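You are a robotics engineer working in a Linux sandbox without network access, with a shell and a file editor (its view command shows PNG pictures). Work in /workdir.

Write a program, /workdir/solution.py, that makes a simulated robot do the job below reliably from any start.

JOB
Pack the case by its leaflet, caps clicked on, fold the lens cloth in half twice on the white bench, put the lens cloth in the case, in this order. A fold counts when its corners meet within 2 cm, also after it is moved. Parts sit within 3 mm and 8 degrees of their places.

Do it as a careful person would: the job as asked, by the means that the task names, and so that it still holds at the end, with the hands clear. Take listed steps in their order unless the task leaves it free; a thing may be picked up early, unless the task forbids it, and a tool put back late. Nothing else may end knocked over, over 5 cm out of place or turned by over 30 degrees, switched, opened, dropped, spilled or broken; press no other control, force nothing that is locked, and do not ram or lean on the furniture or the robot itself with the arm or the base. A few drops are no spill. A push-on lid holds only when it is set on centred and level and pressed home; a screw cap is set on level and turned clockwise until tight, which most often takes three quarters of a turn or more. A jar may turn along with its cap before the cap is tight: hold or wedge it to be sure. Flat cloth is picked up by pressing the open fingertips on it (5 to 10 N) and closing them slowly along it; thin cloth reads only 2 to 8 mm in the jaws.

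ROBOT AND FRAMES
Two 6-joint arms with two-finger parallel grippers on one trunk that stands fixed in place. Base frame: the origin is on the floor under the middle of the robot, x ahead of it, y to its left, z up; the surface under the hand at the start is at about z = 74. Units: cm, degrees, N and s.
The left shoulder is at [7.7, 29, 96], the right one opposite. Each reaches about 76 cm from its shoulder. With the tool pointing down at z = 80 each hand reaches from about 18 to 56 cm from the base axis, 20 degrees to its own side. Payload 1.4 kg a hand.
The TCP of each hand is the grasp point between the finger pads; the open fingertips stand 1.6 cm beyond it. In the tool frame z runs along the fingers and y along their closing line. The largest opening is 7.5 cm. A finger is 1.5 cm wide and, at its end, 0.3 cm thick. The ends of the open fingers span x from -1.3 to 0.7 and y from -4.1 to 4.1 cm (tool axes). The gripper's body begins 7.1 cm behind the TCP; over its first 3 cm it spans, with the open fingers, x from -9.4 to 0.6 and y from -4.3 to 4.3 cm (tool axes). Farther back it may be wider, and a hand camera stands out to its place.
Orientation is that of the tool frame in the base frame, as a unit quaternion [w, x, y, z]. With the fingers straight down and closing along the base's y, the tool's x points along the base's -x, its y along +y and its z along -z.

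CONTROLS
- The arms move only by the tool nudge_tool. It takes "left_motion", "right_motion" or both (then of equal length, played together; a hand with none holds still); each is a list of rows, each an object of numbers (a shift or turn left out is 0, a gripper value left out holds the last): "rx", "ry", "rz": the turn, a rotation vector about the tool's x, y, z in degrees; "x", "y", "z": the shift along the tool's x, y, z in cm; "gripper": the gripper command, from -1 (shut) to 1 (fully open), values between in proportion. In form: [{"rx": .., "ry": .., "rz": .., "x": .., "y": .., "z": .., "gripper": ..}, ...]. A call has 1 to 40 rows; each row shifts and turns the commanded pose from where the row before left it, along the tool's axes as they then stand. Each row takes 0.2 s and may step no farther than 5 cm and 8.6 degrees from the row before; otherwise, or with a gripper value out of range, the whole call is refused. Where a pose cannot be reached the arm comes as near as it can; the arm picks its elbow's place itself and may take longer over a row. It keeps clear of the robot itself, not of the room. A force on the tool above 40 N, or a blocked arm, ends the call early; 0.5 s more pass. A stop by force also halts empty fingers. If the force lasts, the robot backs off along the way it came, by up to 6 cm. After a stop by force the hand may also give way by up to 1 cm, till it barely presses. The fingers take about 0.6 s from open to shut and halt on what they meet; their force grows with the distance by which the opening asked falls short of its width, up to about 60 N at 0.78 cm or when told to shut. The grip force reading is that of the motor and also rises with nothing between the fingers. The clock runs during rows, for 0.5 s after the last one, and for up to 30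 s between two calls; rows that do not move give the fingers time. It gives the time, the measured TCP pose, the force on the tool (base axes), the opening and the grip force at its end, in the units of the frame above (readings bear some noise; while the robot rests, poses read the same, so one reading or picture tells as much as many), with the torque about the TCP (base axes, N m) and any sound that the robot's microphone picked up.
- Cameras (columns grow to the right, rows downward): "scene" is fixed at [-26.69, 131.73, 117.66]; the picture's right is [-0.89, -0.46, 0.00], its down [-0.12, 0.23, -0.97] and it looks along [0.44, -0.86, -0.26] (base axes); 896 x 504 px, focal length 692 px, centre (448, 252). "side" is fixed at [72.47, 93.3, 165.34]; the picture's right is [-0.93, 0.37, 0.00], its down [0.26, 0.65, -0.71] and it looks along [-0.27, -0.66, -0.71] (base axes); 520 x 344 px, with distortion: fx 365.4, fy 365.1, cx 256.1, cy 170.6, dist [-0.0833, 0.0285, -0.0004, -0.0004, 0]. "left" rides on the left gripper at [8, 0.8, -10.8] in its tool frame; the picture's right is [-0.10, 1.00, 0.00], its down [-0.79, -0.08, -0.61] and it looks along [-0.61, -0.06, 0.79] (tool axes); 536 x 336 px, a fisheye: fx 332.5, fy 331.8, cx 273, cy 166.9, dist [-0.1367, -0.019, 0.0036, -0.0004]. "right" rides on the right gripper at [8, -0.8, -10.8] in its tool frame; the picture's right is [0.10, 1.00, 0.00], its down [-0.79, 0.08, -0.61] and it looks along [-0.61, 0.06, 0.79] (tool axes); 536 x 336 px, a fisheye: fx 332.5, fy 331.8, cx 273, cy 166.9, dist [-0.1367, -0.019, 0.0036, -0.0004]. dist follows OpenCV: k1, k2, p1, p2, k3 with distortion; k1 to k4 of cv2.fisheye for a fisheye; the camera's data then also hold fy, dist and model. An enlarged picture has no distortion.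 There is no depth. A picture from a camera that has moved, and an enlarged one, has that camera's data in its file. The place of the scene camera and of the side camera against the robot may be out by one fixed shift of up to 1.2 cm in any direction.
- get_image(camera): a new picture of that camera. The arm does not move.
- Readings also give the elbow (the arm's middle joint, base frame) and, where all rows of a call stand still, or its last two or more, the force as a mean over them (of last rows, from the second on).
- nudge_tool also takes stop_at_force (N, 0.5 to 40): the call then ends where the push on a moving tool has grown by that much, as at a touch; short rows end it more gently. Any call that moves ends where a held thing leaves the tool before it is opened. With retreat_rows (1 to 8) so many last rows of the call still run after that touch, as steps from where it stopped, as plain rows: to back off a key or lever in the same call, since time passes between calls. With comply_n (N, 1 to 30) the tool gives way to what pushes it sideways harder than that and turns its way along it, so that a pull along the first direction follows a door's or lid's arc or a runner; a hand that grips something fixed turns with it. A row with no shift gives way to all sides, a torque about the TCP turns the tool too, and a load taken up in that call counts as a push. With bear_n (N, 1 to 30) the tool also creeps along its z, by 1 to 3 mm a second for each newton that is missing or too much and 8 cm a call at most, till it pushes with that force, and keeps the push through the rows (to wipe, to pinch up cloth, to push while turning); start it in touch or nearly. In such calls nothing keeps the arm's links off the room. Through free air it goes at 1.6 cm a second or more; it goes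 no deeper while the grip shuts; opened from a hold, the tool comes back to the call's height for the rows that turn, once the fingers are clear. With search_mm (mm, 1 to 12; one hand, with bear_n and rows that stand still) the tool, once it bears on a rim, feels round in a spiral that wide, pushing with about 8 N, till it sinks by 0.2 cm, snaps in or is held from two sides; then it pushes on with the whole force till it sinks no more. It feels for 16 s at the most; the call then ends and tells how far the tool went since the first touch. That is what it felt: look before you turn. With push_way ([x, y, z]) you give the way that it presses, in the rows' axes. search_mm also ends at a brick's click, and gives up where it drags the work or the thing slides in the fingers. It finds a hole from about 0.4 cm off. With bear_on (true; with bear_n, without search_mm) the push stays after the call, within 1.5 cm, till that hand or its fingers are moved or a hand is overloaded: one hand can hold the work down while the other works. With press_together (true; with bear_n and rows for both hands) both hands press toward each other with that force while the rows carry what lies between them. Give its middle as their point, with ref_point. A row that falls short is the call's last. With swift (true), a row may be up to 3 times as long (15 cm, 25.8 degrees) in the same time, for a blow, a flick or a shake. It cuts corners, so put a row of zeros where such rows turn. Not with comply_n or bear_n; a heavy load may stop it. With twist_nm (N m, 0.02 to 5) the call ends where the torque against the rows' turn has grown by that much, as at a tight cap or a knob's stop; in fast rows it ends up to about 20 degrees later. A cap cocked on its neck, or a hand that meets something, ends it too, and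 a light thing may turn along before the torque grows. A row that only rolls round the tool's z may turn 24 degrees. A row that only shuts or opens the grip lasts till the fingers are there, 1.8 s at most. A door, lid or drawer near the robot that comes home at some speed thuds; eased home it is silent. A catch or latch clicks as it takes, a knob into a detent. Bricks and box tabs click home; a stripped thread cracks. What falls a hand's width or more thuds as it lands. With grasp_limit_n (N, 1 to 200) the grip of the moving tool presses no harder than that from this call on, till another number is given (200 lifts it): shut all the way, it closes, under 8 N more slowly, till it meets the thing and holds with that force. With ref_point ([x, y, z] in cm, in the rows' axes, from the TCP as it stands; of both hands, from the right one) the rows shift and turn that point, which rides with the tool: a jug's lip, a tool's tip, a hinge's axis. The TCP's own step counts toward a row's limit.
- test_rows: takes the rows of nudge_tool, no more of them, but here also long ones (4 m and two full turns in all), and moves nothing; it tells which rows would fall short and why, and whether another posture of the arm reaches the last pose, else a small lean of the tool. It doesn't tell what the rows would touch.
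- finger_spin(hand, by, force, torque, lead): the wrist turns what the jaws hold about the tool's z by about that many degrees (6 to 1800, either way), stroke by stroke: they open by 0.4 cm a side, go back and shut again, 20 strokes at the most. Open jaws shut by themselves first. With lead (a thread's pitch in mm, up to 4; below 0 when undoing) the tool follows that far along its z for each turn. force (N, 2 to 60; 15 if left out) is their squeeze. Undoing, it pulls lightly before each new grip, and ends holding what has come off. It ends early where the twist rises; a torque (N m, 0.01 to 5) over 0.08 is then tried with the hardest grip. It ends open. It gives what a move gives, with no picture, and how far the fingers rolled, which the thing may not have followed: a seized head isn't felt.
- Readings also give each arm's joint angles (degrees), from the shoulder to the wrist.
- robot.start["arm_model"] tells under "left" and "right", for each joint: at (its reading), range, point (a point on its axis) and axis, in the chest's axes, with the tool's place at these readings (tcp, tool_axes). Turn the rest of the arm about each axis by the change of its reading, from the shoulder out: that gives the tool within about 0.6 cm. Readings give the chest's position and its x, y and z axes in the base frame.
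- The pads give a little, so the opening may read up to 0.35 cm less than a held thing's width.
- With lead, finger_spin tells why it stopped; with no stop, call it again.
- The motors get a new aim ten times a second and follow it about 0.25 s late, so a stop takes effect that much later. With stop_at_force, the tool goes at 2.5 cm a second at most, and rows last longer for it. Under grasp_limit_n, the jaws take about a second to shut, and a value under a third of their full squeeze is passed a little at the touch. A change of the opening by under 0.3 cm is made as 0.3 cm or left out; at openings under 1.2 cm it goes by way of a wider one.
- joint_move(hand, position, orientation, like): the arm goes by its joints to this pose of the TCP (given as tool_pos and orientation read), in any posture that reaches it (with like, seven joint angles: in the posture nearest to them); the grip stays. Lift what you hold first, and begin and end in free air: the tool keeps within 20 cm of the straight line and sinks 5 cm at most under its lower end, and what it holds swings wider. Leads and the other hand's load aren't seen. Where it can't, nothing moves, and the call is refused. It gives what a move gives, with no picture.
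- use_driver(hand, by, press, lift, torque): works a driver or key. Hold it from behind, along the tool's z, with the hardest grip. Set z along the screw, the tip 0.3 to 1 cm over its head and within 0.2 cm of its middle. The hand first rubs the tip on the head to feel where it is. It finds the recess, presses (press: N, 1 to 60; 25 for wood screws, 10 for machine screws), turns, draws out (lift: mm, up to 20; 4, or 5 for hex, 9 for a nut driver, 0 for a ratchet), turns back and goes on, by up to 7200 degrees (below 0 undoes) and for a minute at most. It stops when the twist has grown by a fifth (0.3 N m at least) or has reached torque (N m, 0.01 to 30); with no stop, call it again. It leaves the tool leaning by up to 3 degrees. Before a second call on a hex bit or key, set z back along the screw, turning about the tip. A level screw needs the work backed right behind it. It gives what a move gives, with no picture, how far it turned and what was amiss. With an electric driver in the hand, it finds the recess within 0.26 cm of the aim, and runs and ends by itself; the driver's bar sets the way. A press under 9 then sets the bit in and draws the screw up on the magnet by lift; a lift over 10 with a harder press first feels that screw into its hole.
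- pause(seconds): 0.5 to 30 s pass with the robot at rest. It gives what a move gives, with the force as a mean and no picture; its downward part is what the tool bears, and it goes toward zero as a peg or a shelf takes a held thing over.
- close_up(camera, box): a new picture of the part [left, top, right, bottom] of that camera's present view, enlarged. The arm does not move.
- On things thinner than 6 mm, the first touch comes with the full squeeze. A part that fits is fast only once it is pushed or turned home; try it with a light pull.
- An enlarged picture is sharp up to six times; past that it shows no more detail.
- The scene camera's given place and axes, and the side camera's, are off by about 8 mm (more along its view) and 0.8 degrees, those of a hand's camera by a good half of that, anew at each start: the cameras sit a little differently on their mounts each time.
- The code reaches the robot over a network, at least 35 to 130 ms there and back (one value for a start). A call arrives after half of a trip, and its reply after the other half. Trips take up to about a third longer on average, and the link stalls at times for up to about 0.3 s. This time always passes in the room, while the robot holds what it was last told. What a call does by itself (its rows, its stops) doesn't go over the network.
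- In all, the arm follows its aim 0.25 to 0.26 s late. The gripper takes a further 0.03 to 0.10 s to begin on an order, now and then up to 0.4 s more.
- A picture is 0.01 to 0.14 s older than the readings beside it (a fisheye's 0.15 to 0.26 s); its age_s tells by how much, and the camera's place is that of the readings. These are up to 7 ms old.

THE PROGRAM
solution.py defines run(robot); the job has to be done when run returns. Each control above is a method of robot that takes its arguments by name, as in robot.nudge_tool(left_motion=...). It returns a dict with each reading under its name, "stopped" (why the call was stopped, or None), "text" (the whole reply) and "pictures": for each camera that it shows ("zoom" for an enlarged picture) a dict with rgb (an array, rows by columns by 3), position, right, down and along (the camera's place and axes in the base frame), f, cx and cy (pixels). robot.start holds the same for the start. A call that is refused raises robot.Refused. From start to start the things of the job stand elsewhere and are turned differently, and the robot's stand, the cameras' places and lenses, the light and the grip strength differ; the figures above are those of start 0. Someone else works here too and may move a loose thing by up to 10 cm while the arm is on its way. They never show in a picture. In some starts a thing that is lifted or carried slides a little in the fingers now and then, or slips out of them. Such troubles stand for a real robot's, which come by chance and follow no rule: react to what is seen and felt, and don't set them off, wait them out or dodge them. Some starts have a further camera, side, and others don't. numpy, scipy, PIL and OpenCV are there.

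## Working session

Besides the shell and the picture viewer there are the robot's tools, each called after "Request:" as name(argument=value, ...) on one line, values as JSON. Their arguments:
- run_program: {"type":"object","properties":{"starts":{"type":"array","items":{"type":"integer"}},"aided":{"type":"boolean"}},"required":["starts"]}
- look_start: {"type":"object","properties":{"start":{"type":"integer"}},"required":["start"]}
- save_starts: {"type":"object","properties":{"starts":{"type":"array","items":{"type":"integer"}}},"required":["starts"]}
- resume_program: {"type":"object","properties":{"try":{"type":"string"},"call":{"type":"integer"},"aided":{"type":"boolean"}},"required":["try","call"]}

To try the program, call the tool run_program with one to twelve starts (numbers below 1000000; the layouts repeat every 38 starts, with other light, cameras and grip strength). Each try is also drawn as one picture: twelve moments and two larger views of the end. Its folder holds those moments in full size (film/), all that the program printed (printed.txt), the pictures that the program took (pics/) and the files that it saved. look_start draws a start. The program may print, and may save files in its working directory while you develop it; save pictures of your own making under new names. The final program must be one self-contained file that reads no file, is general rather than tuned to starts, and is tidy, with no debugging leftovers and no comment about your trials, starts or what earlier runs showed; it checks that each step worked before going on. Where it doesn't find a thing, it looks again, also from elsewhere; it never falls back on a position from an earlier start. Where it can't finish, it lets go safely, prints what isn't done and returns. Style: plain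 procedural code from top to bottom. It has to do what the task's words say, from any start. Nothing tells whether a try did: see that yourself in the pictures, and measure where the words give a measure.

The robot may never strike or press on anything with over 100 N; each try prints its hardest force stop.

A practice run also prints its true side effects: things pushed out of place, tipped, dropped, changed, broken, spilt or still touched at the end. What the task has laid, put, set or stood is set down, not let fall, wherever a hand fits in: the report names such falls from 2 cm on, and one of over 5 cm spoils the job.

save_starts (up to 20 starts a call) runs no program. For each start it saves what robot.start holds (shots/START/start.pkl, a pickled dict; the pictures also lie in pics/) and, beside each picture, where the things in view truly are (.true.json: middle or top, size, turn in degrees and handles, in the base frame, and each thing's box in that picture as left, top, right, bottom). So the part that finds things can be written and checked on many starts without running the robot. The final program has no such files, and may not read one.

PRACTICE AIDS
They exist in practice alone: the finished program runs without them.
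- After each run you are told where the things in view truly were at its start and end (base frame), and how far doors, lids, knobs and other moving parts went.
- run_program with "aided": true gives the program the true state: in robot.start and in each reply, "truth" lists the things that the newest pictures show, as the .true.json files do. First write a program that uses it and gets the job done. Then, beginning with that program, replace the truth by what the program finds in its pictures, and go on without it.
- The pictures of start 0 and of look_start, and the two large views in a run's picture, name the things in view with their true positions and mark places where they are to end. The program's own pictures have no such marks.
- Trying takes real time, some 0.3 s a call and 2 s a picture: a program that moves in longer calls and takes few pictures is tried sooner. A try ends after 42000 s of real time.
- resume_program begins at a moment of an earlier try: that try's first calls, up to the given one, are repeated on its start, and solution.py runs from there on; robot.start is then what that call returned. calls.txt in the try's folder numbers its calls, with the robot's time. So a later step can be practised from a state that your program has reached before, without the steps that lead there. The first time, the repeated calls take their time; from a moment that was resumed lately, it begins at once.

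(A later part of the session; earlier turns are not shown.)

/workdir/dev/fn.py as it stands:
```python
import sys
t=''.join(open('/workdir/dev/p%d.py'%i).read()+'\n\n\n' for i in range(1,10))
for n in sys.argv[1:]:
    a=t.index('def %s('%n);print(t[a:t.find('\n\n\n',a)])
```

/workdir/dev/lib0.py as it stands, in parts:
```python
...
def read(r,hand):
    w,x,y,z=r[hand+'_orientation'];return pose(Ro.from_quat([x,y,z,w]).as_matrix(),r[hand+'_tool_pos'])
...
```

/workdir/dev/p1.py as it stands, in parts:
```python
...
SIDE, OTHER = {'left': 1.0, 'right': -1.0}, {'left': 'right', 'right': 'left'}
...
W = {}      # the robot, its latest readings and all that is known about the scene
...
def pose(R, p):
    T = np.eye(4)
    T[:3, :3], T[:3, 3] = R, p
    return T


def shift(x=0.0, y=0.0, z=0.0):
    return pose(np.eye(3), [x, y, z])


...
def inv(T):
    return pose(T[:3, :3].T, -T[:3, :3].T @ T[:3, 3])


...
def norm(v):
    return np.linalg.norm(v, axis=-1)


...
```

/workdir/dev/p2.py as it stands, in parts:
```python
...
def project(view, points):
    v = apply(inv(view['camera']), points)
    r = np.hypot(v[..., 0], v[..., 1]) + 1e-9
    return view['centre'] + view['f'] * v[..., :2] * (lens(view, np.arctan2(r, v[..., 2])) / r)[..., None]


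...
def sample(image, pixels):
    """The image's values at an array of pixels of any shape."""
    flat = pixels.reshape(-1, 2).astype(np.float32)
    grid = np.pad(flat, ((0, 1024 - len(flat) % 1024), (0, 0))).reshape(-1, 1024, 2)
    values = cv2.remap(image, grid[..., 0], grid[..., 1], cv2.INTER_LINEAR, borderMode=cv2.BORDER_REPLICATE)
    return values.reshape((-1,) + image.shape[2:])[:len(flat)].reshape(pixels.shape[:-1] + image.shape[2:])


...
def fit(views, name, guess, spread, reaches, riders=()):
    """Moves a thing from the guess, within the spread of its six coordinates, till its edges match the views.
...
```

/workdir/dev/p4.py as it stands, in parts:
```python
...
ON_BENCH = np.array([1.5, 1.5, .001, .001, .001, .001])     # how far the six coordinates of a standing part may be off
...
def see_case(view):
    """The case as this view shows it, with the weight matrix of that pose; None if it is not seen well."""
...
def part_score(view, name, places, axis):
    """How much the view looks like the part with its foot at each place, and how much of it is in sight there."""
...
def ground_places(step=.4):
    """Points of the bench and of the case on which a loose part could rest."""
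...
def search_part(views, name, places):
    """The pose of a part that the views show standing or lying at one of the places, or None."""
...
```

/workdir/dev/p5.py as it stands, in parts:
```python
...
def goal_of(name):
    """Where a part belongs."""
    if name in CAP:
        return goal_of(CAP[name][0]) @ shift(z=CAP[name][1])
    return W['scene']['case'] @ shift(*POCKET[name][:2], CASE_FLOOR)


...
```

View /workdir/v/a.png

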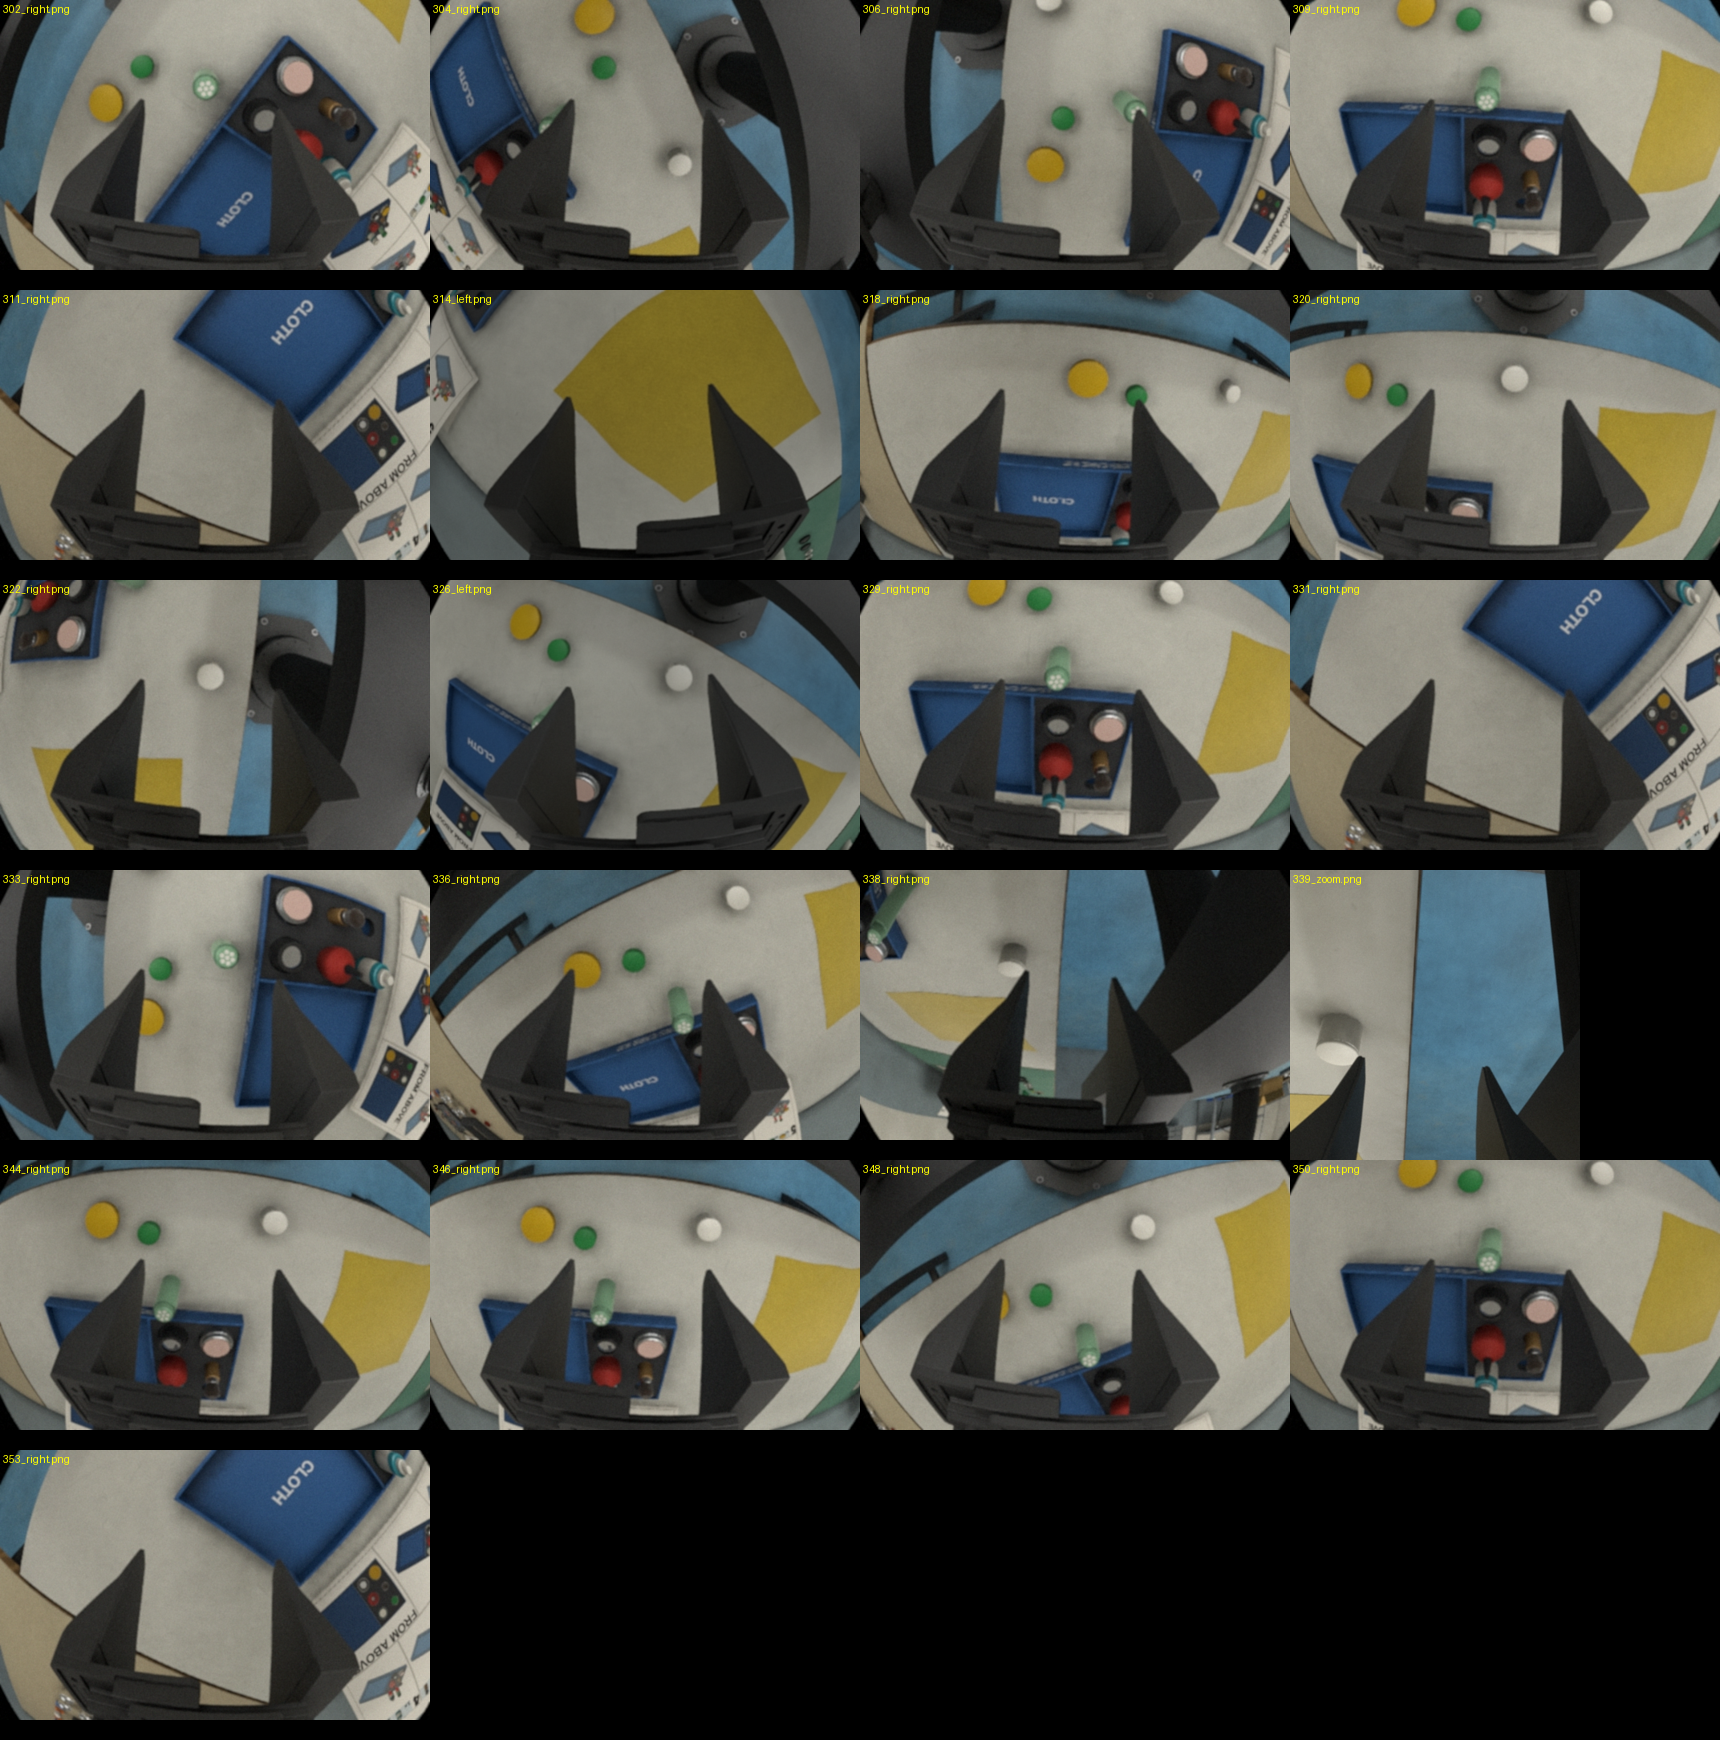

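```bash
cd /workdir/dev; cat p4.py; sed -n '1,71p;305,380p' p6.py
```

```text
# ---------------------------------------------------------------- finding things

FINGERTIPS = np.array([[.6, 3.98, 1.5], [.6, -3.98, 1.5]])
ON_BENCH = np.array([1.5, 1.5, .001, .001, .001, .001])     # how far the six coordinates of a standing part may be off
ANY_CASE = np.array([5, 5, 2, 5, 5, 8])
SAME_CASE = np.array([.3, .3, .2, .4, .4, .4])


def look(hand):
    return make_view(hand, W['robot'].get_image(camera=hand)['pictures'][hand])


def close_look(view, middle, radius):
    """An enlarged picture of a ball around the middle, taken from where the view was taken."""
    h, w = view['image'].shape[:2]
    half = min(view['f'][0] * radius / norm(middle - view['camera'][:3, 3]), h / 2 - 1)
    u, v = np.clip(project(view, middle), half, [w - half, h - half])
    box = [int(u - half), int(v - half), int(u + half), int(v + half)]
    return make_view(view['hand'], W['robot'].close_up(camera=view['hand'], box=box)['pictures']['zoom'])


def usable(view, pixels):
    """Which pixels show the room rather than the hand."""
    if 'free' not in view:
        h, w = view['image'].shape[:2]
        grid = np.mgrid[1:h + 2:3, 1:w + 2:3][::-1].transpose(1, 2, 0).astype(float)
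        view['free'] = ~hidden_by_hands(view, rays(view, grid), both=False)
    cell = np.clip(pixels // 3, 0, np.array(view['free'].shape[::-1]) - 1).astype(int)
    return in_picture(view, pixels) & view['free'][cell[..., 1], cell[..., 0]]


def grid_points(xs, ys, z=BENCH):
    x, y = np.meshgrid(xs, ys, indexing='ij')
    return np.stack([x.ravel(), y.ravel(), np.full(x.size, z)], 1)


def search_case(view):
    """The place and turn at which the bay, the foam and the bench around them match best."""
    bay = grid_points(np.linspace(-8, 8, 4), np.linspace(-14, 1, 4), CASE_FLOOR)
    foam = grid_points([-8.7, -3.1, 3.1, 8.5], [4.3, 9.6, 15], FOAM_TOP)
    around = np.array([[x, y, 0] for x in (-12, 0, 12) for y in (-19, -7, 7, 19) if x or abs(y) > 9])
    colours = np.array([COLOUR['blue']] * len(bay) + [COLOUR['foam']] * len(foam) + [(1, 1, 1)] * len(around))
    places, best = grid_points(np.arange(32, 82, 1.2), np.arange(-55, 35, 1.2)), []
    for yaw in range(-30, 31, 10):
        pixels = project(view, places[:, None] + np.vstack([bay, foam, around]) @ rot([0, 0, yaw]).T)
        score = ((likeness(sample(view['image'], pixels), colours) - .4) * usable(view, pixels)).sum(1)
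        best.append((score.max() - abs(yaw) / 20, pose(rot([0, 0, yaw]), places[score.argmax()])))
    return max(best, key=lambda entry: entry[0])[1]


def see_case(view):
    """The case as this view shows it, with the weight matrix of that pose; None if it is not seen well."""
    for attempt in range(2):
        if attempt or 'case' in W['scene']:
            guess = search_case(view) if attempt else W['scene']['case']
            T, share, count, information = fit([view], 'case', guess, ANY_CASE, (3, 3, 2, 1, .5, .3, .15, .15))
            if share > .55 and share * count > 90:
                return T, information
    return None


def align(views, held=()):
    """Takes out what is left of the arm's error in views from one pose, by the case and what is in it; tells whether that worked.

    What the hand holds moves along with it.
    """
    def correct(change):
        for view in views:
            view['tool'], view['camera'] = change @ view['tool'], change @ view['camera']
        for name in held:
            W['scene'][name] = change @ W['scene'][name]

    case, best = W['scene']['case'], (.4, views[0]['tool'])
    packed = [name for name in SHAPE if seated(name) and name not in held]
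    for wide in ((1, .6), (3, 2, 1.2, .6)):
        first = views[0]['tool']
        for reaches in (wide, (.4, .2, .15)):
            T, share, count, _ = fit(views, 'case', case, SAME_CASE, reaches, packed)
            correct(case @ inv(T))
        if share > best[0] and count > 60:
            best = share, views[0]['tool']
        correct(first @ inv(views[0]['tool']))
        if best[0] > .5:
            break
    correct(best[1] @ inv(first))
    return best[0] > .4


def see_fingertips(views):
    """Pixels of the two open fingertips: the ends of what stays dark in all of a hand's views."""
    bright = cv2.GaussianBlur(np.max([np.minimum(v['image'].max(2), .8) for v in views], 0), (0, 0), .6)
    dark = cv2.resize(bright, None, fx=4, fy=4, interpolation=cv2.INTER_CUBIC) < .55
    labels = cv2.connectedComponents(dark.astype(np.uint8))[1]
    tips = []
    for tip in FINGERTIPS:
        u, v = (4 * project(views[0], apply(views[0]['tool'], tip + [0, tip[1] / 5, -3.5]))).astype(int)
        left = max(u - 200, 0)
        near = labels[v - 40:v + 40, left:u + 200]
        rows, columns = np.nonzero(labels[:, left:u + 200] == np.bincount(near[near > 0], minlength=1).argmax())
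        tips.append([(left + columns[rows < rows.min() + 6].mean() + .5) / 4 - .5, rows.min() / 4 - .5])
    return np.array(tips)


def calibrate(sightings, tips):
    """Finds the joints' errors, the cameras' mounts and the case's place that best explain the sightings."""
    prior = np.r_[np.tile([.5, .8, 1, 4, 2.5, 2.5, 2, 1.2, .8, .6, .4, .6, .4, .4, .4], 2), 50, 50, 30]
    roots = [np.linalg.cholesky(np.linalg.inv(np.linalg.inv(information + 1e-6 * np.eye(6))
                                              + np.diag([.08] * 3 + [.2] * 3) ** 2)).T for _, _, information in sightings]
    first, home = W['scene']['case'], joints_for('left', tool([32, 13, 96]))

    def misfits(x):
        groups = []
        for hand, part in zip(SIDE, x[:30].reshape(2, 15)):
            W['offset'][hand], W['drift'][hand], W['mount'][hand] = part[:6], part[6:9], twist(part[9:])
            near_home = forward(hand, home + part[:6])[:3, 3] + part[6:9] - forward(hand, home)[:3, 3]
            groups.append(np.r_[near_home / .6, 0, 0, 0])
        W['scene']['case'] = first @ twist(np.r_[x[30:32], 0, 0, 0, x[32]])
        for (view, seen, _), root in zip(sightings, roots):
            place_view(view)
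            groups.append(root @ between(seen, inv(view['camera']) @ W['scene']['case']))
        for view, pixels in tips:
            place_view(view)
            groups.append(np.r_[(project(view, apply(view['tool'], FINGERTIPS)) - pixels).ravel() / 1.5, 0, 0])
        return np.array(groups)

    x = np.zeros(33)
    for turn in range(7 if tips else 3):
        r = misfits(x)
        J = np.stack([(misfits(x + d) - r) / .01 for d in .01 * np.eye(33)], -1).reshape(-1, 33)
        weight = np.repeat(1 / (1 + (turn > 1) * (r * r).sum(1) / 25), 6)
        x = x - np.linalg.solve(J.T @ (J * weight[:, None]) + np.diag(prior ** -2), J.T @ (weight * r.ravel()) + x / prior ** 2)
    return norm(misfits(x))


def part_score(view, name, places, axis):
    """How much the view looks like the part with its foot at each place, and how much of it is in sight there."""
    shape, (a, b, _), colours = SHAPE[name], bands(name), band_colours(name, axis)
    eye = view['camera'][:3, 3] - places - axis * height_of(name) / 2
    up, aside = unit(eye) @ axis[:, None], unit(np.cross(axis, eye))
    out, toward = np.sqrt(abs(1 - up * up)), np.cross(aside, axis)

    def spots(z, r, angle):
        return (places[:, None] + (r * np.cos(angle))[..., None] * toward[:, None]
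                + (r * np.sin(angle))[..., None] * aside[:, None] + z[..., None] * axis)

    z, r = (shape[1:] + shape[:-1]).T / 2
    area = norm(np.diff(shape, axis=0)) * r
    band = np.repeat(np.flatnonzero((area > .06 * area.sum()) & (a > -.5)), 3)
    angle = np.resize([-1, 0, 1], len(band)) * np.where(a[band] > .5, .8, 2.1)
    pixels = project(view, spots(z[band], r[band], angle))
    weight = area[band] * np.maximum(a[band] * np.cos(angle) * out + b[band] * up, 0) * np.where(a[band] > .5, 1, 1.8)
    free = weight * usable(view, pixels)
    inside = (likeness(sample(view['image'], pixels), colours[band]) * free).sum(1) / (free.sum(1) + 1e-6)

    angle = np.arange(12) * np.pi / 6 + np.pi / 12
    rise, wide = -np.cos(angle) * out, np.hypot(np.cos(angle) * up, np.sin(angle))
    outer = (rise[..., None] * shape[:, 0] + wide[..., None] * shape[:, 1]).argmax(-1)
    rim = spots(shape[outer, 0], shape[outer, 1], np.arctan2(np.sin(angle), np.cos(angle) * up))
    normal = spots(rise, wide, np.arctan2(np.sin(angle), np.cos(angle) * up)) - places[:, None]
    pixels = project(view, rim + np.array([-.3, .3])[:, None, None, None] * normal)
    step = np.minimum(norm(np.diff(sample(view['image'], pixels), axis=0)[0]) / .25, 1)
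    seen = usable(view, pixels).all(0)
    outline = (step * seen).sum(1) / (seen.sum(1) + 1e-6)
    return inside * outline, free.sum(1) / weight.sum(1) * seen.mean(1) * np.minimum(1, 35 / norm(eye)) ** 2


def combined_score(views, name, places, axis=np.array([0, 0, 1])):
    total, sight = np.zeros(len(places)), np.zeros(len(places))
    for view in views:
        near = usable(view, project(view, places + 1.5 * axis)) & (norm(places - view['camera'][:3, 3]) < 55)
        if near.any():
            score, share = part_score(view, name, places[near], axis)
            total[near] += score * share
            sight[near] += share
    return total / (sight + .1)


def ground_places(step=.4):
    """Points of the bench and of the case on which a loose part could rest."""
    places = grid_points(np.arange(-32, 16, step), np.arange(-41, 55, step), 0)
    inside = (abs(places[:, :2]) < CASE_HALF).all(1)
    places[inside, 2] = np.where(places[inside, 1] < FOAM_MIDDLE[1] - FOAM_HALF[1], CASE_FLOOR, FOAM_TOP)
    places = apply(W['scene']['case'], places)
    return places[places[:, 0] > 15]


def vacant(places, radius):
    """Which of the places have no known part within the radius."""
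    return np.all([norm(places[:, :2] - T[:2, 3]) > SHAPE[name][0, 1] + radius - .3
                   for name, T in W['scene'].items() if name in SHAPE] + [np.ones(len(places))], 0)


def find_parts(views):
    """Puts the parts into the scene that the views show standing on the bench, the plainest first."""
    places = ground_places()
    places = places[floor_under(places, 1) == BENCH]
    scores = {name: combined_score(views, name, places) for name in SHAPE}
    while scores:
        scores = {name: score * vacant(places, SHAPE[name][0, 1]) for name, score in scores.items()}
        name = max(scores, key=lambda n: scores[n].max())
        score = scores.pop(name)
        if score.max() > .3:
            W['scene'][name] = fit(views, name, shift(*places[score.argmax()]), ON_BENCH, (.5, .3, .15))[0]


def see_part(views, name, guesses, spread, least=.5):
    """The part's pose near the first guess, unless a later one fits clearly better; None if none fits."""
    found = None
    for k, guess in enumerate(guesses[:1] + guesses):
        T, share, count, _ = fit(views, name, guess, np.array(spread) / (1 if k else 4), (.8, .5, .3, .15, .1))
        if share > least and count > 30:
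            found, least = T, share + .08
        if least > .75:
            break
    return found


def search_part(views, name, places):
    """The pose of a part that the views show standing or lying at one of the places, or None."""
    radius, height = SHAPE[name][:, 1].max(), height_of(name)
    places, options = places[vacant(places, SHAPE[name][0, 1])], []
    for yaw, tilt in [(0, 0)] + [(yaw, 90) for yaw in range(0, 360, 15)]:
        R = rot([0, 0, yaw]) @ rot([0, tilt, 0])
        feet = places[::3] + [0, 0, radius] - height / 2 * R[:, 2] if tilt else places
        score = combined_score(views, name, feet, R[:, 2])
        spread = [.3, .6, .6, 10, 5, .001] if tilt else ON_BENCH + [0, 0, .2, 0, 0, 0]
        options.append((score.max() - .3 * (tilt > 0), pose(R, feet[score.argmax()]), spread))
    best, found = .65, None
    for score, guess, spread in sorted(options, key=lambda option: -option[0])[:6]:
        T, share, count, _ = fit(views, name, guess, spread, (.8, .5, .3, .15, .1))
        note(('search', name, score, share, count, T))
        share = share if count > 60 else score - .3       # from straight above, a part's rims merge and give few edges
        if score > .15 and share > .35 and score / 2 + share > best:
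            best, found = score / 2 + share, T
    return found


def best_view(hands, targets, need):
    """The hand and pose that show most of what is still needed at the target points, and what they show of each."""
    best, middle = (0, None, None, None), np.average(targets, axis=0, weights=need + 1e-6)
    spots = [np.r_[middle[:2] + (x, y), z] for x in (-20, -10, 0, 10) for y in range(-30, 31, 10) for z in (92, 100)]
    poses = np.array([tool(p, yaw, pitch) for p in spots for yaw in range(-90, 91, 30) for pitch in (-35, -20, -5, 10)])
    for hand in hands:
        view = W['open view'][hand]
        fine = poses[(joint_room(hand, poses) > 4) & (poses[:, 1, 3] * SIDE[hand] > -22)]
        cloud = placed_points(fine, few_hand_points(FULL_OPEN))
        fine = fine[(cloud[..., 2] > floor_under(cloud, 3) + 3).all(1)]
        if len(fine):
            local = np.einsum('nji,nkj->nki', fine[:, :3, :3], targets - fine[:, None, :3, 3])
            sight = (fine @ inv(view['tool']) @ view['camera'])[:, None, :3, 3] - targets
            worth = (usable(view, project(view, apply(view['tool'], local))) * np.minimum(1, 33 / norm(sight)) ** 2
                     * np.minimum(1, unit(sight)[..., 2] / .75) ** 2)
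            i = (worth @ need).argmax()
            best = max(best, (worth[i] @ need, hand, fine[i], worth[i]), key=lambda entry: entry[0])
    if best[1] is None:
        raise Trouble('no hand can look at the place')
    return best[1:]


def use(hand):
    """Gets the other hand out of the way."""
    if W['active'] not in (None, hand):
        park(W['active'])
    W['active'] = hand


def survey():
    """Looks over the bench, calibrates both arms on the case and finds the parts."""
    sightings, views = [], []

    def sight(hand, T):
        travel(hand, T, FULL_OPEN)
        view = W['open view'][hand] = look(hand)
        views.append(view)
        seen = see_case(view)
        if seen:
            W['scene'].setdefault('case', pose(rot([0, 0, np.degrees(seen[0][1, 0])]), [*seen[0][:2, 3], BENCH]))
            sightings.append((view, inv(view['camera']) @ seen[0], seen[1]))
            calibrate(sightings, [])
        return seen

    for hand in SIDE:
        anchor(hand, tool([28, 20 * SIDE[hand], 101]))
    park('left')
    for hand in ('right', 'left'):
        use(hand)
        s = SIDE[hand]
        for y, yaw in ((-22, 0), (-5, 30), (-38, -10)):
            if 'case' not in W['scene']:
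                sight(hand, tool([31, y, 97], yaw, 3))
        if 'case' not in W['scene']:
            raise Trouble('the case is not in sight')
        case = W['scene']['case']
        for x, y, yaw, pitch in (((-18, -8, 15, 12), (-11, 9, 45, 20), (-10, 9, -20, 20), (-15, 6, 20, 33)) if s < 0 else
                                 ((-20, 22, -30, 12), (-12, 15, -70, 20), (-12, 15, -5, 20), (-15, 15, -30, 33))):
            for T in (case @ tool([x - back, y, 14.5], yaw, pitch) for back in (0, 4, 8)):
                if joint_room(hand, T) > 3 and route(hand, tool_now(hand), T, FULL_OPEN):
                    sight(hand, T)
                    break
        targets = apply(case, grid_points(np.arange(-31, 9, 3), np.arange(-40, 41, 4), 2))
        targets = targets[(abs(apply(inv(case), targets)[:, :2]) > CASE_HALF).any(1)]
        need = np.where(s * (targets[:, 1] - case[1, 3]) > -10, 1.0, .2)
        for _ in range(3):
            _, T, worth = best_view([hand], targets, need)
            sight(hand, T)
            need = need * (1 - .8 * worth)
    calibrate(sightings, [(W['open view'][h], see_fingertips([v for v in views if v['hand'] == h])) for h in SIDE])
    for view in views:
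        place_view(view)
        align([view])
    find_parts(views)
    return views


# ---------------------------------------------------------------- packing

IN_FINGERS = np.array([.6, .25, .6, 2, 6, .001])
SWINGS = (0, 20, -20, 40, -40)
IN_CASE = np.array([.3, .3, .3, 6, 6, .001])
ASIDE = .15 * np.array([(0, 0), (0, 0), (-1, 0), (1, 0), (0, 1), (0, -1), (0, 0)])      # aims of the tries to set a part in


def look_at(hand, name, around=3):
    """A picture and a close look at a part. Other loose parts that the picture shows to be gone are forgotten."""
    view, half = look(hand), height_of(name) / 2
    for other, T in list(W['scene'].items()):
        if other not in (name, 'case') and T[2, 3] < BENCH + .3:
            _, share, count, _ = fit([view], other, T, ON_BENCH / 2, (1, .4, .15))
            if count > 30 and share < .3:
                note(('aim', 'gone', other))
                lose(other)
    return [view, close_look(view, apply(W['scene'][name], [0, 0, half - .5]), half + around)]


def follow_case(view):
    """If the view shows the case elsewhere, moves it there with its contents; tells whether it did."""
    seen, case = see_case(view), W['scene']['case']
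    off = np.zeros(6) if seen is None else between(case, seen[0]) * [1, 1, 0, 0, 0, 1]
    moved = norm(off[:2]) > 1.5 or abs(off[5]) > 3
    for name in ['case'] + [name for name in SHAPE if seated(name)] if moved else []:
        W['scene'][name] = case @ twist(off) @ inv(case) @ W['scene'][name]
    return moved


def watch(hand, name, held=()):
    """Views of a part from the hand and, if the case shows how they go together, one from the parked hand."""
    views = look_at(hand, name)
    aligned = align(views, held)
    if (not aligned or norm((views[0]['tool'] - tool_now(hand))[:3, 3]) > 1.2) and follow_case(look(OTHER[hand])):
        raise Trouble('the case has been moved')
    if aligned:
        far = look_at(OTHER[hand], name, 8)
        for view in far:
            view['other hand'] = views[0]['tool'], opening(hand)
        if align(far):
            return views + far[1:]
    return views


def find_again(name):
    """Seeks a part that is not where it was thought to be: first near there, then all over the bench."""
    places, views = ground_places(), []
    regions = [places[norm(places - W['lost'][name]) < 15]] if name in W['lost'] else []
    for region, looks in zip(regions + [places], (3, 6) if regions else (7,)):
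        targets = region[::1 + len(region) // 150] + [0, 0, 2]
        need = np.ones(len(targets))
        for k in range(looks):
            hand, T, worth = best_view(SIDE, targets, need)
            use(hand)
            travel(hand, T, FULL_OPEN)
            views.append(look(hand))
            align(views[-1:])
            need = need * (1 - .8 * worth)
            found = search_part(views[-3:], name, region) if k else None
            if found is not None:
                W['scene'][name] = found
                return
    raise Trouble('the %s is not to be found' % name)


def lose(name):
    if name in W['scene']:
        W['lost'][name] = np.r_[W['scene'].pop(name)[:2, 3], BENCH]


                if seen is None:
                    lose(other)
                else:
                    W['scene'][other] = seen


def move_part(name):
    """Takes a part to its place or nearer to it. If that goes amiss, it is stood on the bench or sought anew."""
    for cap in W['clicked']:
        if CAP[cap][0] == name:
            W['scene'].pop(cap, None)
    hand, hold, W['scene'][name], end = plan_move(name)
    use(hand)
    W['heard'], there = '', False
    try:
        there = pick(hand, name, hold)
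        if not there:
            raise Trouble('the %s was not taken' % name)
        if end[2, 3] > BENCH:
            insert(hand, name, end)
            if name in CAP:
                click_on(hand, name)
        else:
            set_down(hand, name, end)
    except Trouble:
        note(('trouble',))
        W['missed'].append((name, hand, heading(hold)[1]))
        if holds(hand, name):
            there = put_aside(hand, name)
        elif W['squeeze'][hand] < 200:
            there, W['scene'][name] = False, tool_now(hand) @ W['grip']
    let_go(hand, name)
    if norm((W['scene'][name] - goal_of(name))[:2, 3]) < 1.5:
        review(hand, name)
    elif not there:
        lose(name)


def pack_case():
    """Puts the parts in and the caps on, in the leaflet's order, till all are seen in their places."""
    tries = dict.fromkeys(ORDER, 0)
    while not all(map(seated, ORDER)):
        unplaced = [name for name in ORDER if not seated(name)]
        name = next((name for name in unplaced if name not in {*W['scene'], *W['clicked']} and tries[name] < 3), unplaced[0])
        tries[name] += 1
        if tries[name] > 14:
            raise Trouble('the %s does not get into its place' % name)
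        try:
            if name in W['scene']:
                move_part(name)
            else:
                find_again(name)
        except Trouble:
            note(('trouble',))
            tries[name] += 2
            lose(name)
            back_off()
```

```bash
cd /workdir/dev; sed -n '19,52p' p1.py; python3 fn.py make_view white_of 2>/dev/null; grep -n "^def " p2.py; ls ../runs/134_start4614/pics | grep png | sort -n | head -30 | tr '\n' ' '
```

```text
# Colours are relative to the white of the bench.
COLOUR = {
    'blue': (.23, .39, .63), 'foam': (.3, .3, .33), 'black': (.27, .27, .28), 'glass': (.53, .53, .56),
    'silver': (1.08, 1.08, 1.09), 'pink': (1.11, .96, .95), 'tan': (.7, .53, .36), 'bristle': (.33, .3, .28),
    'red': (.8, .25, .23), 'mint': (.7, .88, .75), 'white': (1.15, 1.15, 1.14), 'teal': (.34, .72, .82),
    'green': (.32, .66, .41), 'yellow': (1.02, .84, .2), 'cloth': (1.05, .92, .48)}

# Outline of each round part from its foot up: (height, radius, colour of the band that ends here).
PROFILE = {
    'loupe': [(0, 2.1, ''), (1.42, 2.1, 'black'), (1.42, 1.78, 'black'), (3.59, 1.78, 'black'), (3.59, 1.28, 'black'),
              (3.2, 1.28, 'black'), (3.2, 0, 'glass')],
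    'tin': [(0, 2.21, ''), (.09, 2.3, 'silver'), (2.37, 2.3, 'silver'), (2.37, 2.04, 'silver'), (3.03, 2.04, 'silver'),
            (3.2, 1.81, 'silver'), (3.2, 0, 'pink')],
    'blower': [(0, 1.8, ''), (.1, 1.89, 'red'), (1.6, 1.89, 'red'), (2.6, 2.24, 'red'), (4.3, 2.24, 'red'),
               (6.2, .8, 'red'), (6.2, .57, 'red'), (9.2, .24, 'black'), (9.2, 0, 'black')],
    'brush': [(0, 1, ''), (.08, 1.07, 'tan'), (4.22, 1.07, 'tan'), (4.22, .94, 'tan'), (5.26, .94, 'silver'),
              (6.88, 1.16, 'bristle'), (7.58, .63, 'bristle'), (7.58, 0, 'bristle')],
    'cleaner': [(0, 1.64, ''), (.06, 1.7, 'teal'), (1.82, 1.7, 'teal'), (4.82, 1.7, 'white'), (5.84, 1.7, 'teal'),
                (6.04, 1.49, 'teal'), (6.04, 1.09, 'teal'), (7.04, 1.09, 'white'), (7.04, .6, 'white'),
                (8.15, .6, 'white'), (8.15, 0, 'white')],
    'swab tube': [(0, 1.28, ''), (5.92, 1.28, 'mint'), (5.92, 1.05, 'mint'), (6.67, 1.05, 'mint'), (6.86, .78, 'mint'),
                  (6.86, 0, 'white')],
    'tin cap': [(0, 2.31, ''), (.09, 2.4, 'yellow'), (1.05, 2.4, 'yellow'), (1.14, 2.31, 'yellow'), (1.14, 0, 'yellow')],
    'swab cap': [(0, 1.33, ''), (.06, 1.39, 'green'), (1.24, 1.39, 'green'), (1.34, 1.29, 'green'), (1.34, 0, 'green')],
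    'cleaner cap': [(0, 1.35, ''), (.1, 1.45, 'white'), (2.46, 1.45, 'white'), (2.54, 1.37, 'white'), (2.54, 0, 'white')]}
SHAPE = {name: np.array([p[:2] for p in outline], float) for name, outline in PROFILE.items()}

# The case, in its own frame: the origin is under its middle and the pockets lie toward +y.
CASE_HALF, CASE_RIM, DIVIDER, FOAM_TOP, CASE_FLOOR = np.array([9.7, 16.1]), 2.22, 2.42, 1.76, .42
FOAM_MIDDLE, FOAM_HALF = np.array([0, 9.49]), np.array([9.34, 6.24])
BAY_MIDDLE = np.array([0, -6.4])
POCKET = {'loupe': (-6.2, 6.4, 2.15), 'tin': (-6.2, 12.6, 2.35), 'blower': (0, 6.4, 1.95),
          'brush': (0, 12.6, 1.15), 'cleaner': (6.2, 6.4, 1.76), 'swab tube': (6.2, 12.6, 1.35)}

def make_view(hand, picture):
    """A hand camera's picture in bench-white units, with its optics and the arms' state."""
    rgb, fisheye = picture['rgb'].astype(np.float32), picture.get('model') == 'fisheye'
    top = rgb.max(2)
    pale = (rgb.min(2) > .6 * top) & (top > 40)
    if fisheye and pale.any():
        W['whites'][hand].append(np.median(rgb[pale & (top >= np.percentile(top[pale], 60))], 0))
    white = np.median(W['whites'][hand] or [np.full(3, 160)], 0)
    axes = Rotation.from_matrix(np.array([picture['right'], picture['down'], picture['along']]).T).as_matrix()
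    view = {'hand': hand, 'image': rgb / np.float32(white), 'white': white, 'q': read_joints(hand),
            'steer': steering(hand, read_joints(hand)), 'opening': opening(hand),
            'other hand': (tool_now(OTHER[hand]), opening(OTHER[hand])),
            'given': inv(read_pose(hand)) @ pose(axes, picture['position']),
            'f': np.array([picture['f'], picture.get('fy', picture['f'])]),
            'centre': np.array([picture['cx'], picture['cy']]), 'dist': picture['dist'] if fisheye else None}
    place_view(view)
    return view
3:def make_view(hand, picture):
22:def place_view(view):
28:def lens(view, angle):
36:def project(view, points):
42:def rays(view, pixels):
49:def in_picture(view, pixels):
55:def sample(image, pixels):
63:def likeness(seen, colour, spread=.09):
72:def hit_convex(origin, directions, planes):
80:def box_planes(low, high):
84:def hit_case(origin, directions):
100:def bands(name):
107:def band_colours(name, axis):
114:def hit_part(name, origin, directions, axis):
130:def hand_hulls(width):
137:def hidden_by_hands(view, directions, distance=np.inf, both=True):
144:def expect(view, pixels, scene):
159:def line_points(a, b, spacing):
166:def ring_points(x, y, z, r, spacing):
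171:def model_edges(name, eye):
194:def measure_edges(view, name, scene, reach, frame):
235:def fit(views, name, guess, spread, reaches, riders=()):
000_left.png 000_right.png 000_scene.png 000_side.png 006_right.png 008_right.png 011_right.png 013_right.png 016_right.png 018_right.png 021_right.png 023_right.png 028_left.png 030_left.png 033_left.png 035_left.png 038_left.png 040_left.png 043_left.png 047_right.png 048_zoom.png 051_right.png 052_zoom.png 060_right.png 061_zoom.png 062_left.png 063_zoom.png 069_right.png 070_zoom.png 071_left.png 
```

```bash
cd /workdir/dev; sed -n '22,27p;55,71p;100,113p;137,158p;194,262p' p2.py; cat > of.py <<'E'
import glob,json,sys,numpy as np,cv2
src=''.join(open(f'/workdir/dev/p{i}.py').read()+'\n' for i in range(1,10))
def note(t):
    if t[0]=='search': print('   ',t[1],'score %.2f share %.2f count %d'%t[2:5],t[5][:3,3].round(1),'up %.1f'%t[5][2,2])
exec(src)
def load(run,n,case):
    f=glob.glob('/workdir/runs/%s/pics/%03d_*.png'%(run,n))[0];c=json.load(open(f[:-3]+'json'));hand='left' if 'left' in f else 'right';s=SIDE[hand]
    rgb=cv2.imread(f)[...,::-1].astype('f4');top=rgb.max(2);pale=(rgb.min(2)>.6*top)&(top>40)
    W['whites'][hand].append(np.median(rgb[pale&(top>=np.percentile(top[pale],60))],0));white=np.median(W['whites'][hand],0)
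    cam=pose(Rotation.from_matrix(np.array([c['right'],c['down'],c['along']]).T).as_matrix(),c['position'])
    M=pose(Rotation.from_matrix(np.array([[-.1*s,1,0],[-.79,-.08*s,-.61],[-.61,-.06*s,.79]]).T).as_matrix(),[8,.8*s,-10.8])
    v={'hand':hand,'image':rgb/np.float32(white),'white':white,'opening':7.5,'other hand':(shift(0,0,300),7.5),'f':np.array([c['f'],c['fy']]),'centre':np.array([c['cx'],c['cy']]),'dist':c['dist'],'camera':cam,'tool':cam@inv(M),'n':n}
    if case is not None:
        seen=see_case(v);v['ok']=seen is not None
        if seen is not None:
            ch=case@inv(seen[0]);v['tool'],v['camera']=ch@v['tool'],ch@v['camera']
    return v
W.update(whites={'left':[],'right':[]},scene={},clicked=set(),lost={})
E
cat > /tmp/a.py <<'E'
exec(open('of.py').read())
run='134_start4614';case=shift(53,-24.5,74);W['scene']['case']=case
for n in 6,8,11,13,16,18,21,23: load(run,n,None)
for name in ('loupe','tin','blower','brush','cleaner'): W['scene'][name]=goal_of(name)
for name,p in (('cleaner cap',(28.9,-7.1)),('swab cap',(32,-21.4)),('tin cap',(30.3,-27.8))): W['scene'][name]=shift(*p,74)
V=[load(run,n,case) for n in (302,304,306,309,329,333,336,344,346,348,350)]
T=shift(39.2,-18.5,74);places=ground_places();region=places[norm(places-T[:3,3])<15]
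for v in V:
    r=fit([v],'swab tube',T,ON_BENCH,(.8,.5,.3,.15,.1))
    print(v['n'],v['ok'],np.round(part_score(v,'swab tube',T[None,:3,3],np.array([0,0,1])),2).ravel(),r[0][:2,3].round(1),round(r[1],2),r[2],sample(v['image'],project(v,np.array([[39.2,-18.5,77]]))).round(2))
for k in (2,3,7,10): print([v['n'] for v in V[max(k-3,0):k]]);print(search_part(V[max(k-3,0):k],'swab tube',region) is not None)
E
timeout 200 python3 /tmp/a.py
```

```text
def place_view(view):
    """Sets the view's tool and camera pose by the present calibration."""
    view['tool'] = forward(view['hand'], view['q'] + joint_error(view['hand'], view['steer']))
    view['camera'] = view['tool'] @ W['mount'][view['hand']] @ view['given']


def sample(image, pixels):
    """The image's values at an array of pixels of any shape."""
    flat = pixels.reshape(-1, 2).astype(np.float32)
    grid = np.pad(flat, ((0, 1024 - len(flat) % 1024), (0, 0))).reshape(-1, 1024, 2)
    values = cv2.remap(image, grid[..., 0], grid[..., 1], cv2.INTER_LINEAR, borderMode=cv2.BORDER_REPLICATE)
    return values.reshape((-1,) + image.shape[2:])[:len(flat)].reshape(pixels.shape[:-1] + image.shape[2:])


def likeness(seen, colour, spread=.09):
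    """How well seen colours match a colour, from 0 to 1, allowing for shade."""
    colour = np.asarray(colour, np.float32)
    shade = np.clip((seen * colour).sum(-1) / (colour * colour).sum(-1), .5, 1.25)[..., None]
    return np.exp(-.5 * ((seen / shade - colour) ** 2).sum(-1) / spread ** 2 / 2)


# ---------------------------------------------------------------- what the cameras should see

def bands(name):
    """Each band of a round part as the line a * radius + b * height = c, with (a, b) pointing out."""
    step = unit(np.diff(SHAPE[name], axis=0))
    a, b = step[:, 0], -step[:, 1]
    return a, b, a * SHAPE[name][:-1, 1] + b * SHAPE[name][:-1, 0]


def band_colours(name, axis):
    """The bands' colours in light from above, with the part's axis pointing this way."""
    a, b, _ = bands(name)
    light = .6 + .4 * np.maximum(b * axis[2] + .7 * a * norm(axis[:2]), 0)
    return np.array([COLOUR[p[2]] for p in PROFILE[name][1:]]) * light[:, None]


def hidden_by_hands(view, directions, distance=np.inf, both=True):
    """Which rays meet the camera's own hand, or the other one, before the distance."""
    bodies = [(view['tool'], hand_hulls(view['opening'])[:3]), (view['other hand'][0], hand_hulls(view['other hand'][1]))]
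    return np.min([hit_convex(apply(inv(T), view['camera'][:3, 3]), directions @ T[:3, :3], planes)
                   for T, hulls in bodies[:1 + both] for planes in hulls], 0) < distance


def expect(view, pixels, scene):
    """For each pixel the index of the thing seen (-1 bench, -2 unknown) and its colour."""
    directions, origin = rays(view, pixels), view['camera'][:3, 3]
    nearest, index, colour = np.full(len(pixels), np.inf), np.full(len(pixels), -1), np.ones((len(pixels), 3))
    for i, (name, T) in enumerate(scene.items()):
        o, d = apply(inv(T), origin), directions @ T[:3, :3]
        near = np.flatnonzero(norm(np.cross(d, o - [0, 0, 3])) < (20 if name == 'case' else 6.5))
        if len(near):
            t, c = hit_case(o, d[near]) if name == 'case' else hit_part(name, o, d[near], T[:3, 2])
            closer = t < nearest[near]
            nearest[near[closer]], index[near[closer]], colour[near[closer]] = t[closer], i, c[closer]
    index[hidden_by_hands(view, directions, nearest) | ~in_picture(view, pixels)] = -2
    return index, colour


def measure_edges(view, name, scene, reach, frame):
    """Seeks the thing's visible edges within reach (cm) of where they should be.

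    Gives each edge point's miss (cm), how that changes as the thing moves with the frame, and whether an edge was seen.
    """
    T, eye = scene[name], view['camera'][:3, 3]
    edges = model_edges(name, apply(inv(T), eye))
    pixels = project(view, apply(T, edges[:, :3]))
    across = unit(project(view, apply(T, edges[:, :3] + .01 * edges[:, 3:])) - pixels)[:, ::-1] * [1, -1]
    scale = view['f'][0] / norm(apply(T, edges[:, :3]) - eye)
    probes = pixels + np.array([-2.5, -.15, .15, 2.5])[:, None, None] * across
    index, colour = expect(view, probes.reshape(-1, 2), scene)
    index, colour = index.reshape(4, -1), colour.reshape(4, -1, 3)
    keep = ((index > -2).all(0) & (index[1:3] == list(scene).index(name)).any(0) & (norm(colour[1] - colour[2]) > .1)
            & (norm(colour[0] - colour[1]) < .15) & (norm(colour[2] - colour[3]) < .15))
    if not keep.any():
        return np.zeros(0), np.zeros((0, 6)), np.zeros(0, bool)
    points, pixels, across, scale = apply(inv(frame) @ T, edges[keep, :3]), pixels[keep], across[keep], scale[keep]
    before, after = colour[1, keep, None], colour[2, keep, None]
    span = np.clip(reach * np.median(scale), 2.5, 60)
    s = np.arange(-span - 2.5, span + 2.6, .5)
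    line, along = pixels[:, None] + s[:, None] * across[:, None], across[:, None, ::-1] * [1, -1]
    strip = cv2.GaussianBlur(sum(sample(view['image'], line + k * along) for k in (-1.2, 0, 1.2)) / 3, (5, 1), 1)
    contrast, slope = after - before, strip[:, 7:-3] - strip[:, 3:-7]
    # Where the two sides differ only by shade or gloss, either may be the brighter one.
    sure = (norm(unit(after) - unit(before)) > .1) | (abs(np.log(norm(after) / norm(before))) > 1)
    rise = np.where(sure, (slope * unit(contrast - .75 * contrast.mean(-1, keepdims=True))).sum(-1), norm(slope))
    merit, s = rise, s[5:-5]
    if span > 5:
        wrong = ((strip[:, :-10] - before) ** 2).sum(-1) + ((strip[:, 10:] - after) ** 2).sum(-1)
        cap = np.where(sure, .4 * norm(contrast), .1)
        merit = (np.minimum(rise, cap) + .05 * rise) * np.exp(-wrong * sure / .4 - .5 * (s / span) ** 2)
    rows, best = np.arange(len(points)), np.clip(merit.argmax(1), 1, len(s) - 2)
    left, peak, right = rise[rows, best - 1], rise[rows, best], rise[rows, best + 1]
    miss = s[best] + .5 * np.clip(.5 * (left - right) / np.minimum(left - 2 * peak + right, -1e-6), -1, 1)
    change = np.stack([((project(view, apply(frame @ twist(d), points)) - pixels) * across).sum(1) / .01
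                       for d in .01 * np.eye(6)], 1)
    scale = np.maximum(scale, 10)
    return miss / scale, change / scale[:, None], peak > .025 + .05 * (norm(contrast) * sure)[:, 0]


def fit(views, name, guess, spread, reaches, riders=()):
    """Moves a thing from the guess, within the spread of its six coordinates, till its edges match the views.

    The riders move along with it.
    Gives the pose, the share of the edge points in sight that match, their number, and the weight matrix of the pose.
    """
    seats = {name: np.eye(4), **{rider: inv(W['scene'][name]) @ W['scene'][rider] for rider in riders}}
    T, prior = guess, np.diag(np.array(spread, float) ** -2)
    for reach in reaches:
        scene = {**W['scene'], **{thing: T @ seat for thing, seat in seats.items()}}
        miss, change, seen = map(np.concatenate, zip(*(measure_edges(view, thing, scene, reach, T)
                                                       for view in views for thing in seats)))
        noise, drift, step = .02 + .12 * reach, between(guess, T), np.zeros(6)
        for power in (1, 1, 1, 2, 2, 2):
            weight = seen / (1 + ((miss - change @ step) / (2 * noise)) ** 2) ** power / noise ** 2 / 8
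            information = change.T @ (change * weight[:, None])
            step = np.linalg.solve(information + prior, change.T @ (weight * miss) - prior @ drift)
        T = T @ twist(step)
    matched = (seen & (abs(miss - change @ step) < .1)).sum()
    return T, matched / max(len(miss), 1), len(miss), information


302 True [0.01 1.  ] [ 39.1 -18.5] 0.53 131 [[1.13 1.19 1.18]]
304 True [0. 0.] [ 39.  -18.3] 1.0 6 [[0.24 0.24 0.25]]
306 True [0.08 0.67] [ 39.  -18.5] 0.61 156 [[0.65 0.85 0.72]]
309 True [0.12 1.  ] [ 39.1 -18.5] 0.56 174 [[0.57 0.77 0.64]]
329 True [0.29 1.  ] [ 39.1 -18.6] 0.58 174 [[0.52 0.71 0.59]]
333 True [0. 1.] [ 39.1 -18.5] 0.5 138 [[1.07 1.15 1.12]]
336 False [0.15 1.  ] [ 39.1 -18.5] 0.48 141 [[0.58 0.77 0.65]]
344 True [0.71 0.92] [ 39.  -18.4] 0.65 131 [[0.6  0.79 0.68]]
346 True [0.54 1.  ] [ 39.  -18.4] 0.76 135 [[0.63 0.83 0.7 ]]
348 False [0.11 1.  ] [ 38.7 -18.6] 0.43 141 [[0.64 0.83 0.72]]
350 True [0.37 1.  ] [ 39.  -18.6] 0.5 175 [[0.5  0.68 0.56]]
[302, 304]
    swab tube score 0.48 share 0.16 count 125 [ 50.2 -11.   75.8] up 1.0
    swab tube score 0.18 share 0.27 count 169 [ 43.3 -20.8  75.3] up -0.0
    swab tube score 0.18 share 0.43 count 155 [ 38.2 -19.6  75.2] up -0.0
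    swab tube score 0.17 share 0.28 count 142 [ 31.7 -20.5  75. ] up -0.1
    swab tube score 0.16 share 0.32 count 133 [ 39.2 -19.7  75.2] up -0.0
    swab tube score 0.15 share 0.40 count 151 [ 43.4 -20.3  75.2] up -0.1
False
[302, 304, 306]
    swab tube score 0.45 share 0.14 count 222 [ 49.6 -10.8  75.7] up 1.0
    swab tube score 0.18 share 0.33 count 256 [ 43.4 -21.3  74.9] up -0.1
    swab tube score 0.17 share 0.39 count 214 [ 37.9 -18.9  75. ] up 0.0
    swab tube score 0.17 share 0.38 count 236 [ 38.8 -19.8  74.9] up -0.0
    swab tube score 0.16 share 0.38 count 280 [ 37.5 -17.5  75.5] up 0.0
    swab tube score 0.15 share 0.26 count 254 [ 31.8 -20.5  75. ] up -0.2
False
[329, 333, 336]
    swab tube score 0.40 share 0.28 count 148 [44.5 -9.5 75.7] up 1.0
    swab tube score 0.23 share 0.39 count 396 [ 35.8 -18.   75.4] up -0.1
    swab tube score 0.21 share 0.43 count 377 [ 36.2 -18.4  75.3] up -0.1
    swab tube score 0.17 share 0.41 count 462 [ 42.6 -19.1  74.5] up 0.0
    swab tube score 0.16 share 0.22 count 205 [ 28.8 -27.2  75.3] up 0.0
    swab tube score 0.15 share 0.25 count 179 [ 29.9 -23.8  75.4] up 0.1
False
[344, 346, 348]
    swab tube score 0.55 share 0.64 count 396 [ 39.2 -18.5  73.8] up 1.0
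    swab tube score 0.39 share 0.41 count 450 [ 43.7 -19.3  75.2] up -0.1
    swab tube score 0.34 share 0.38 count 408 [ 36.7 -18.2  75.1] up 0.2
    swab tube score 0.32 share 0.44 count 419 [ 43.9 -19.4  75.1] up -0.1
    swab tube score 0.29 share 0.30 count 309 [ 37.4 -17.9  75.2] up 0.0
    swab tube score 0.29 share 0.35 count 364 [ 36.3 -18.8  75.5] up 0.1
True
```

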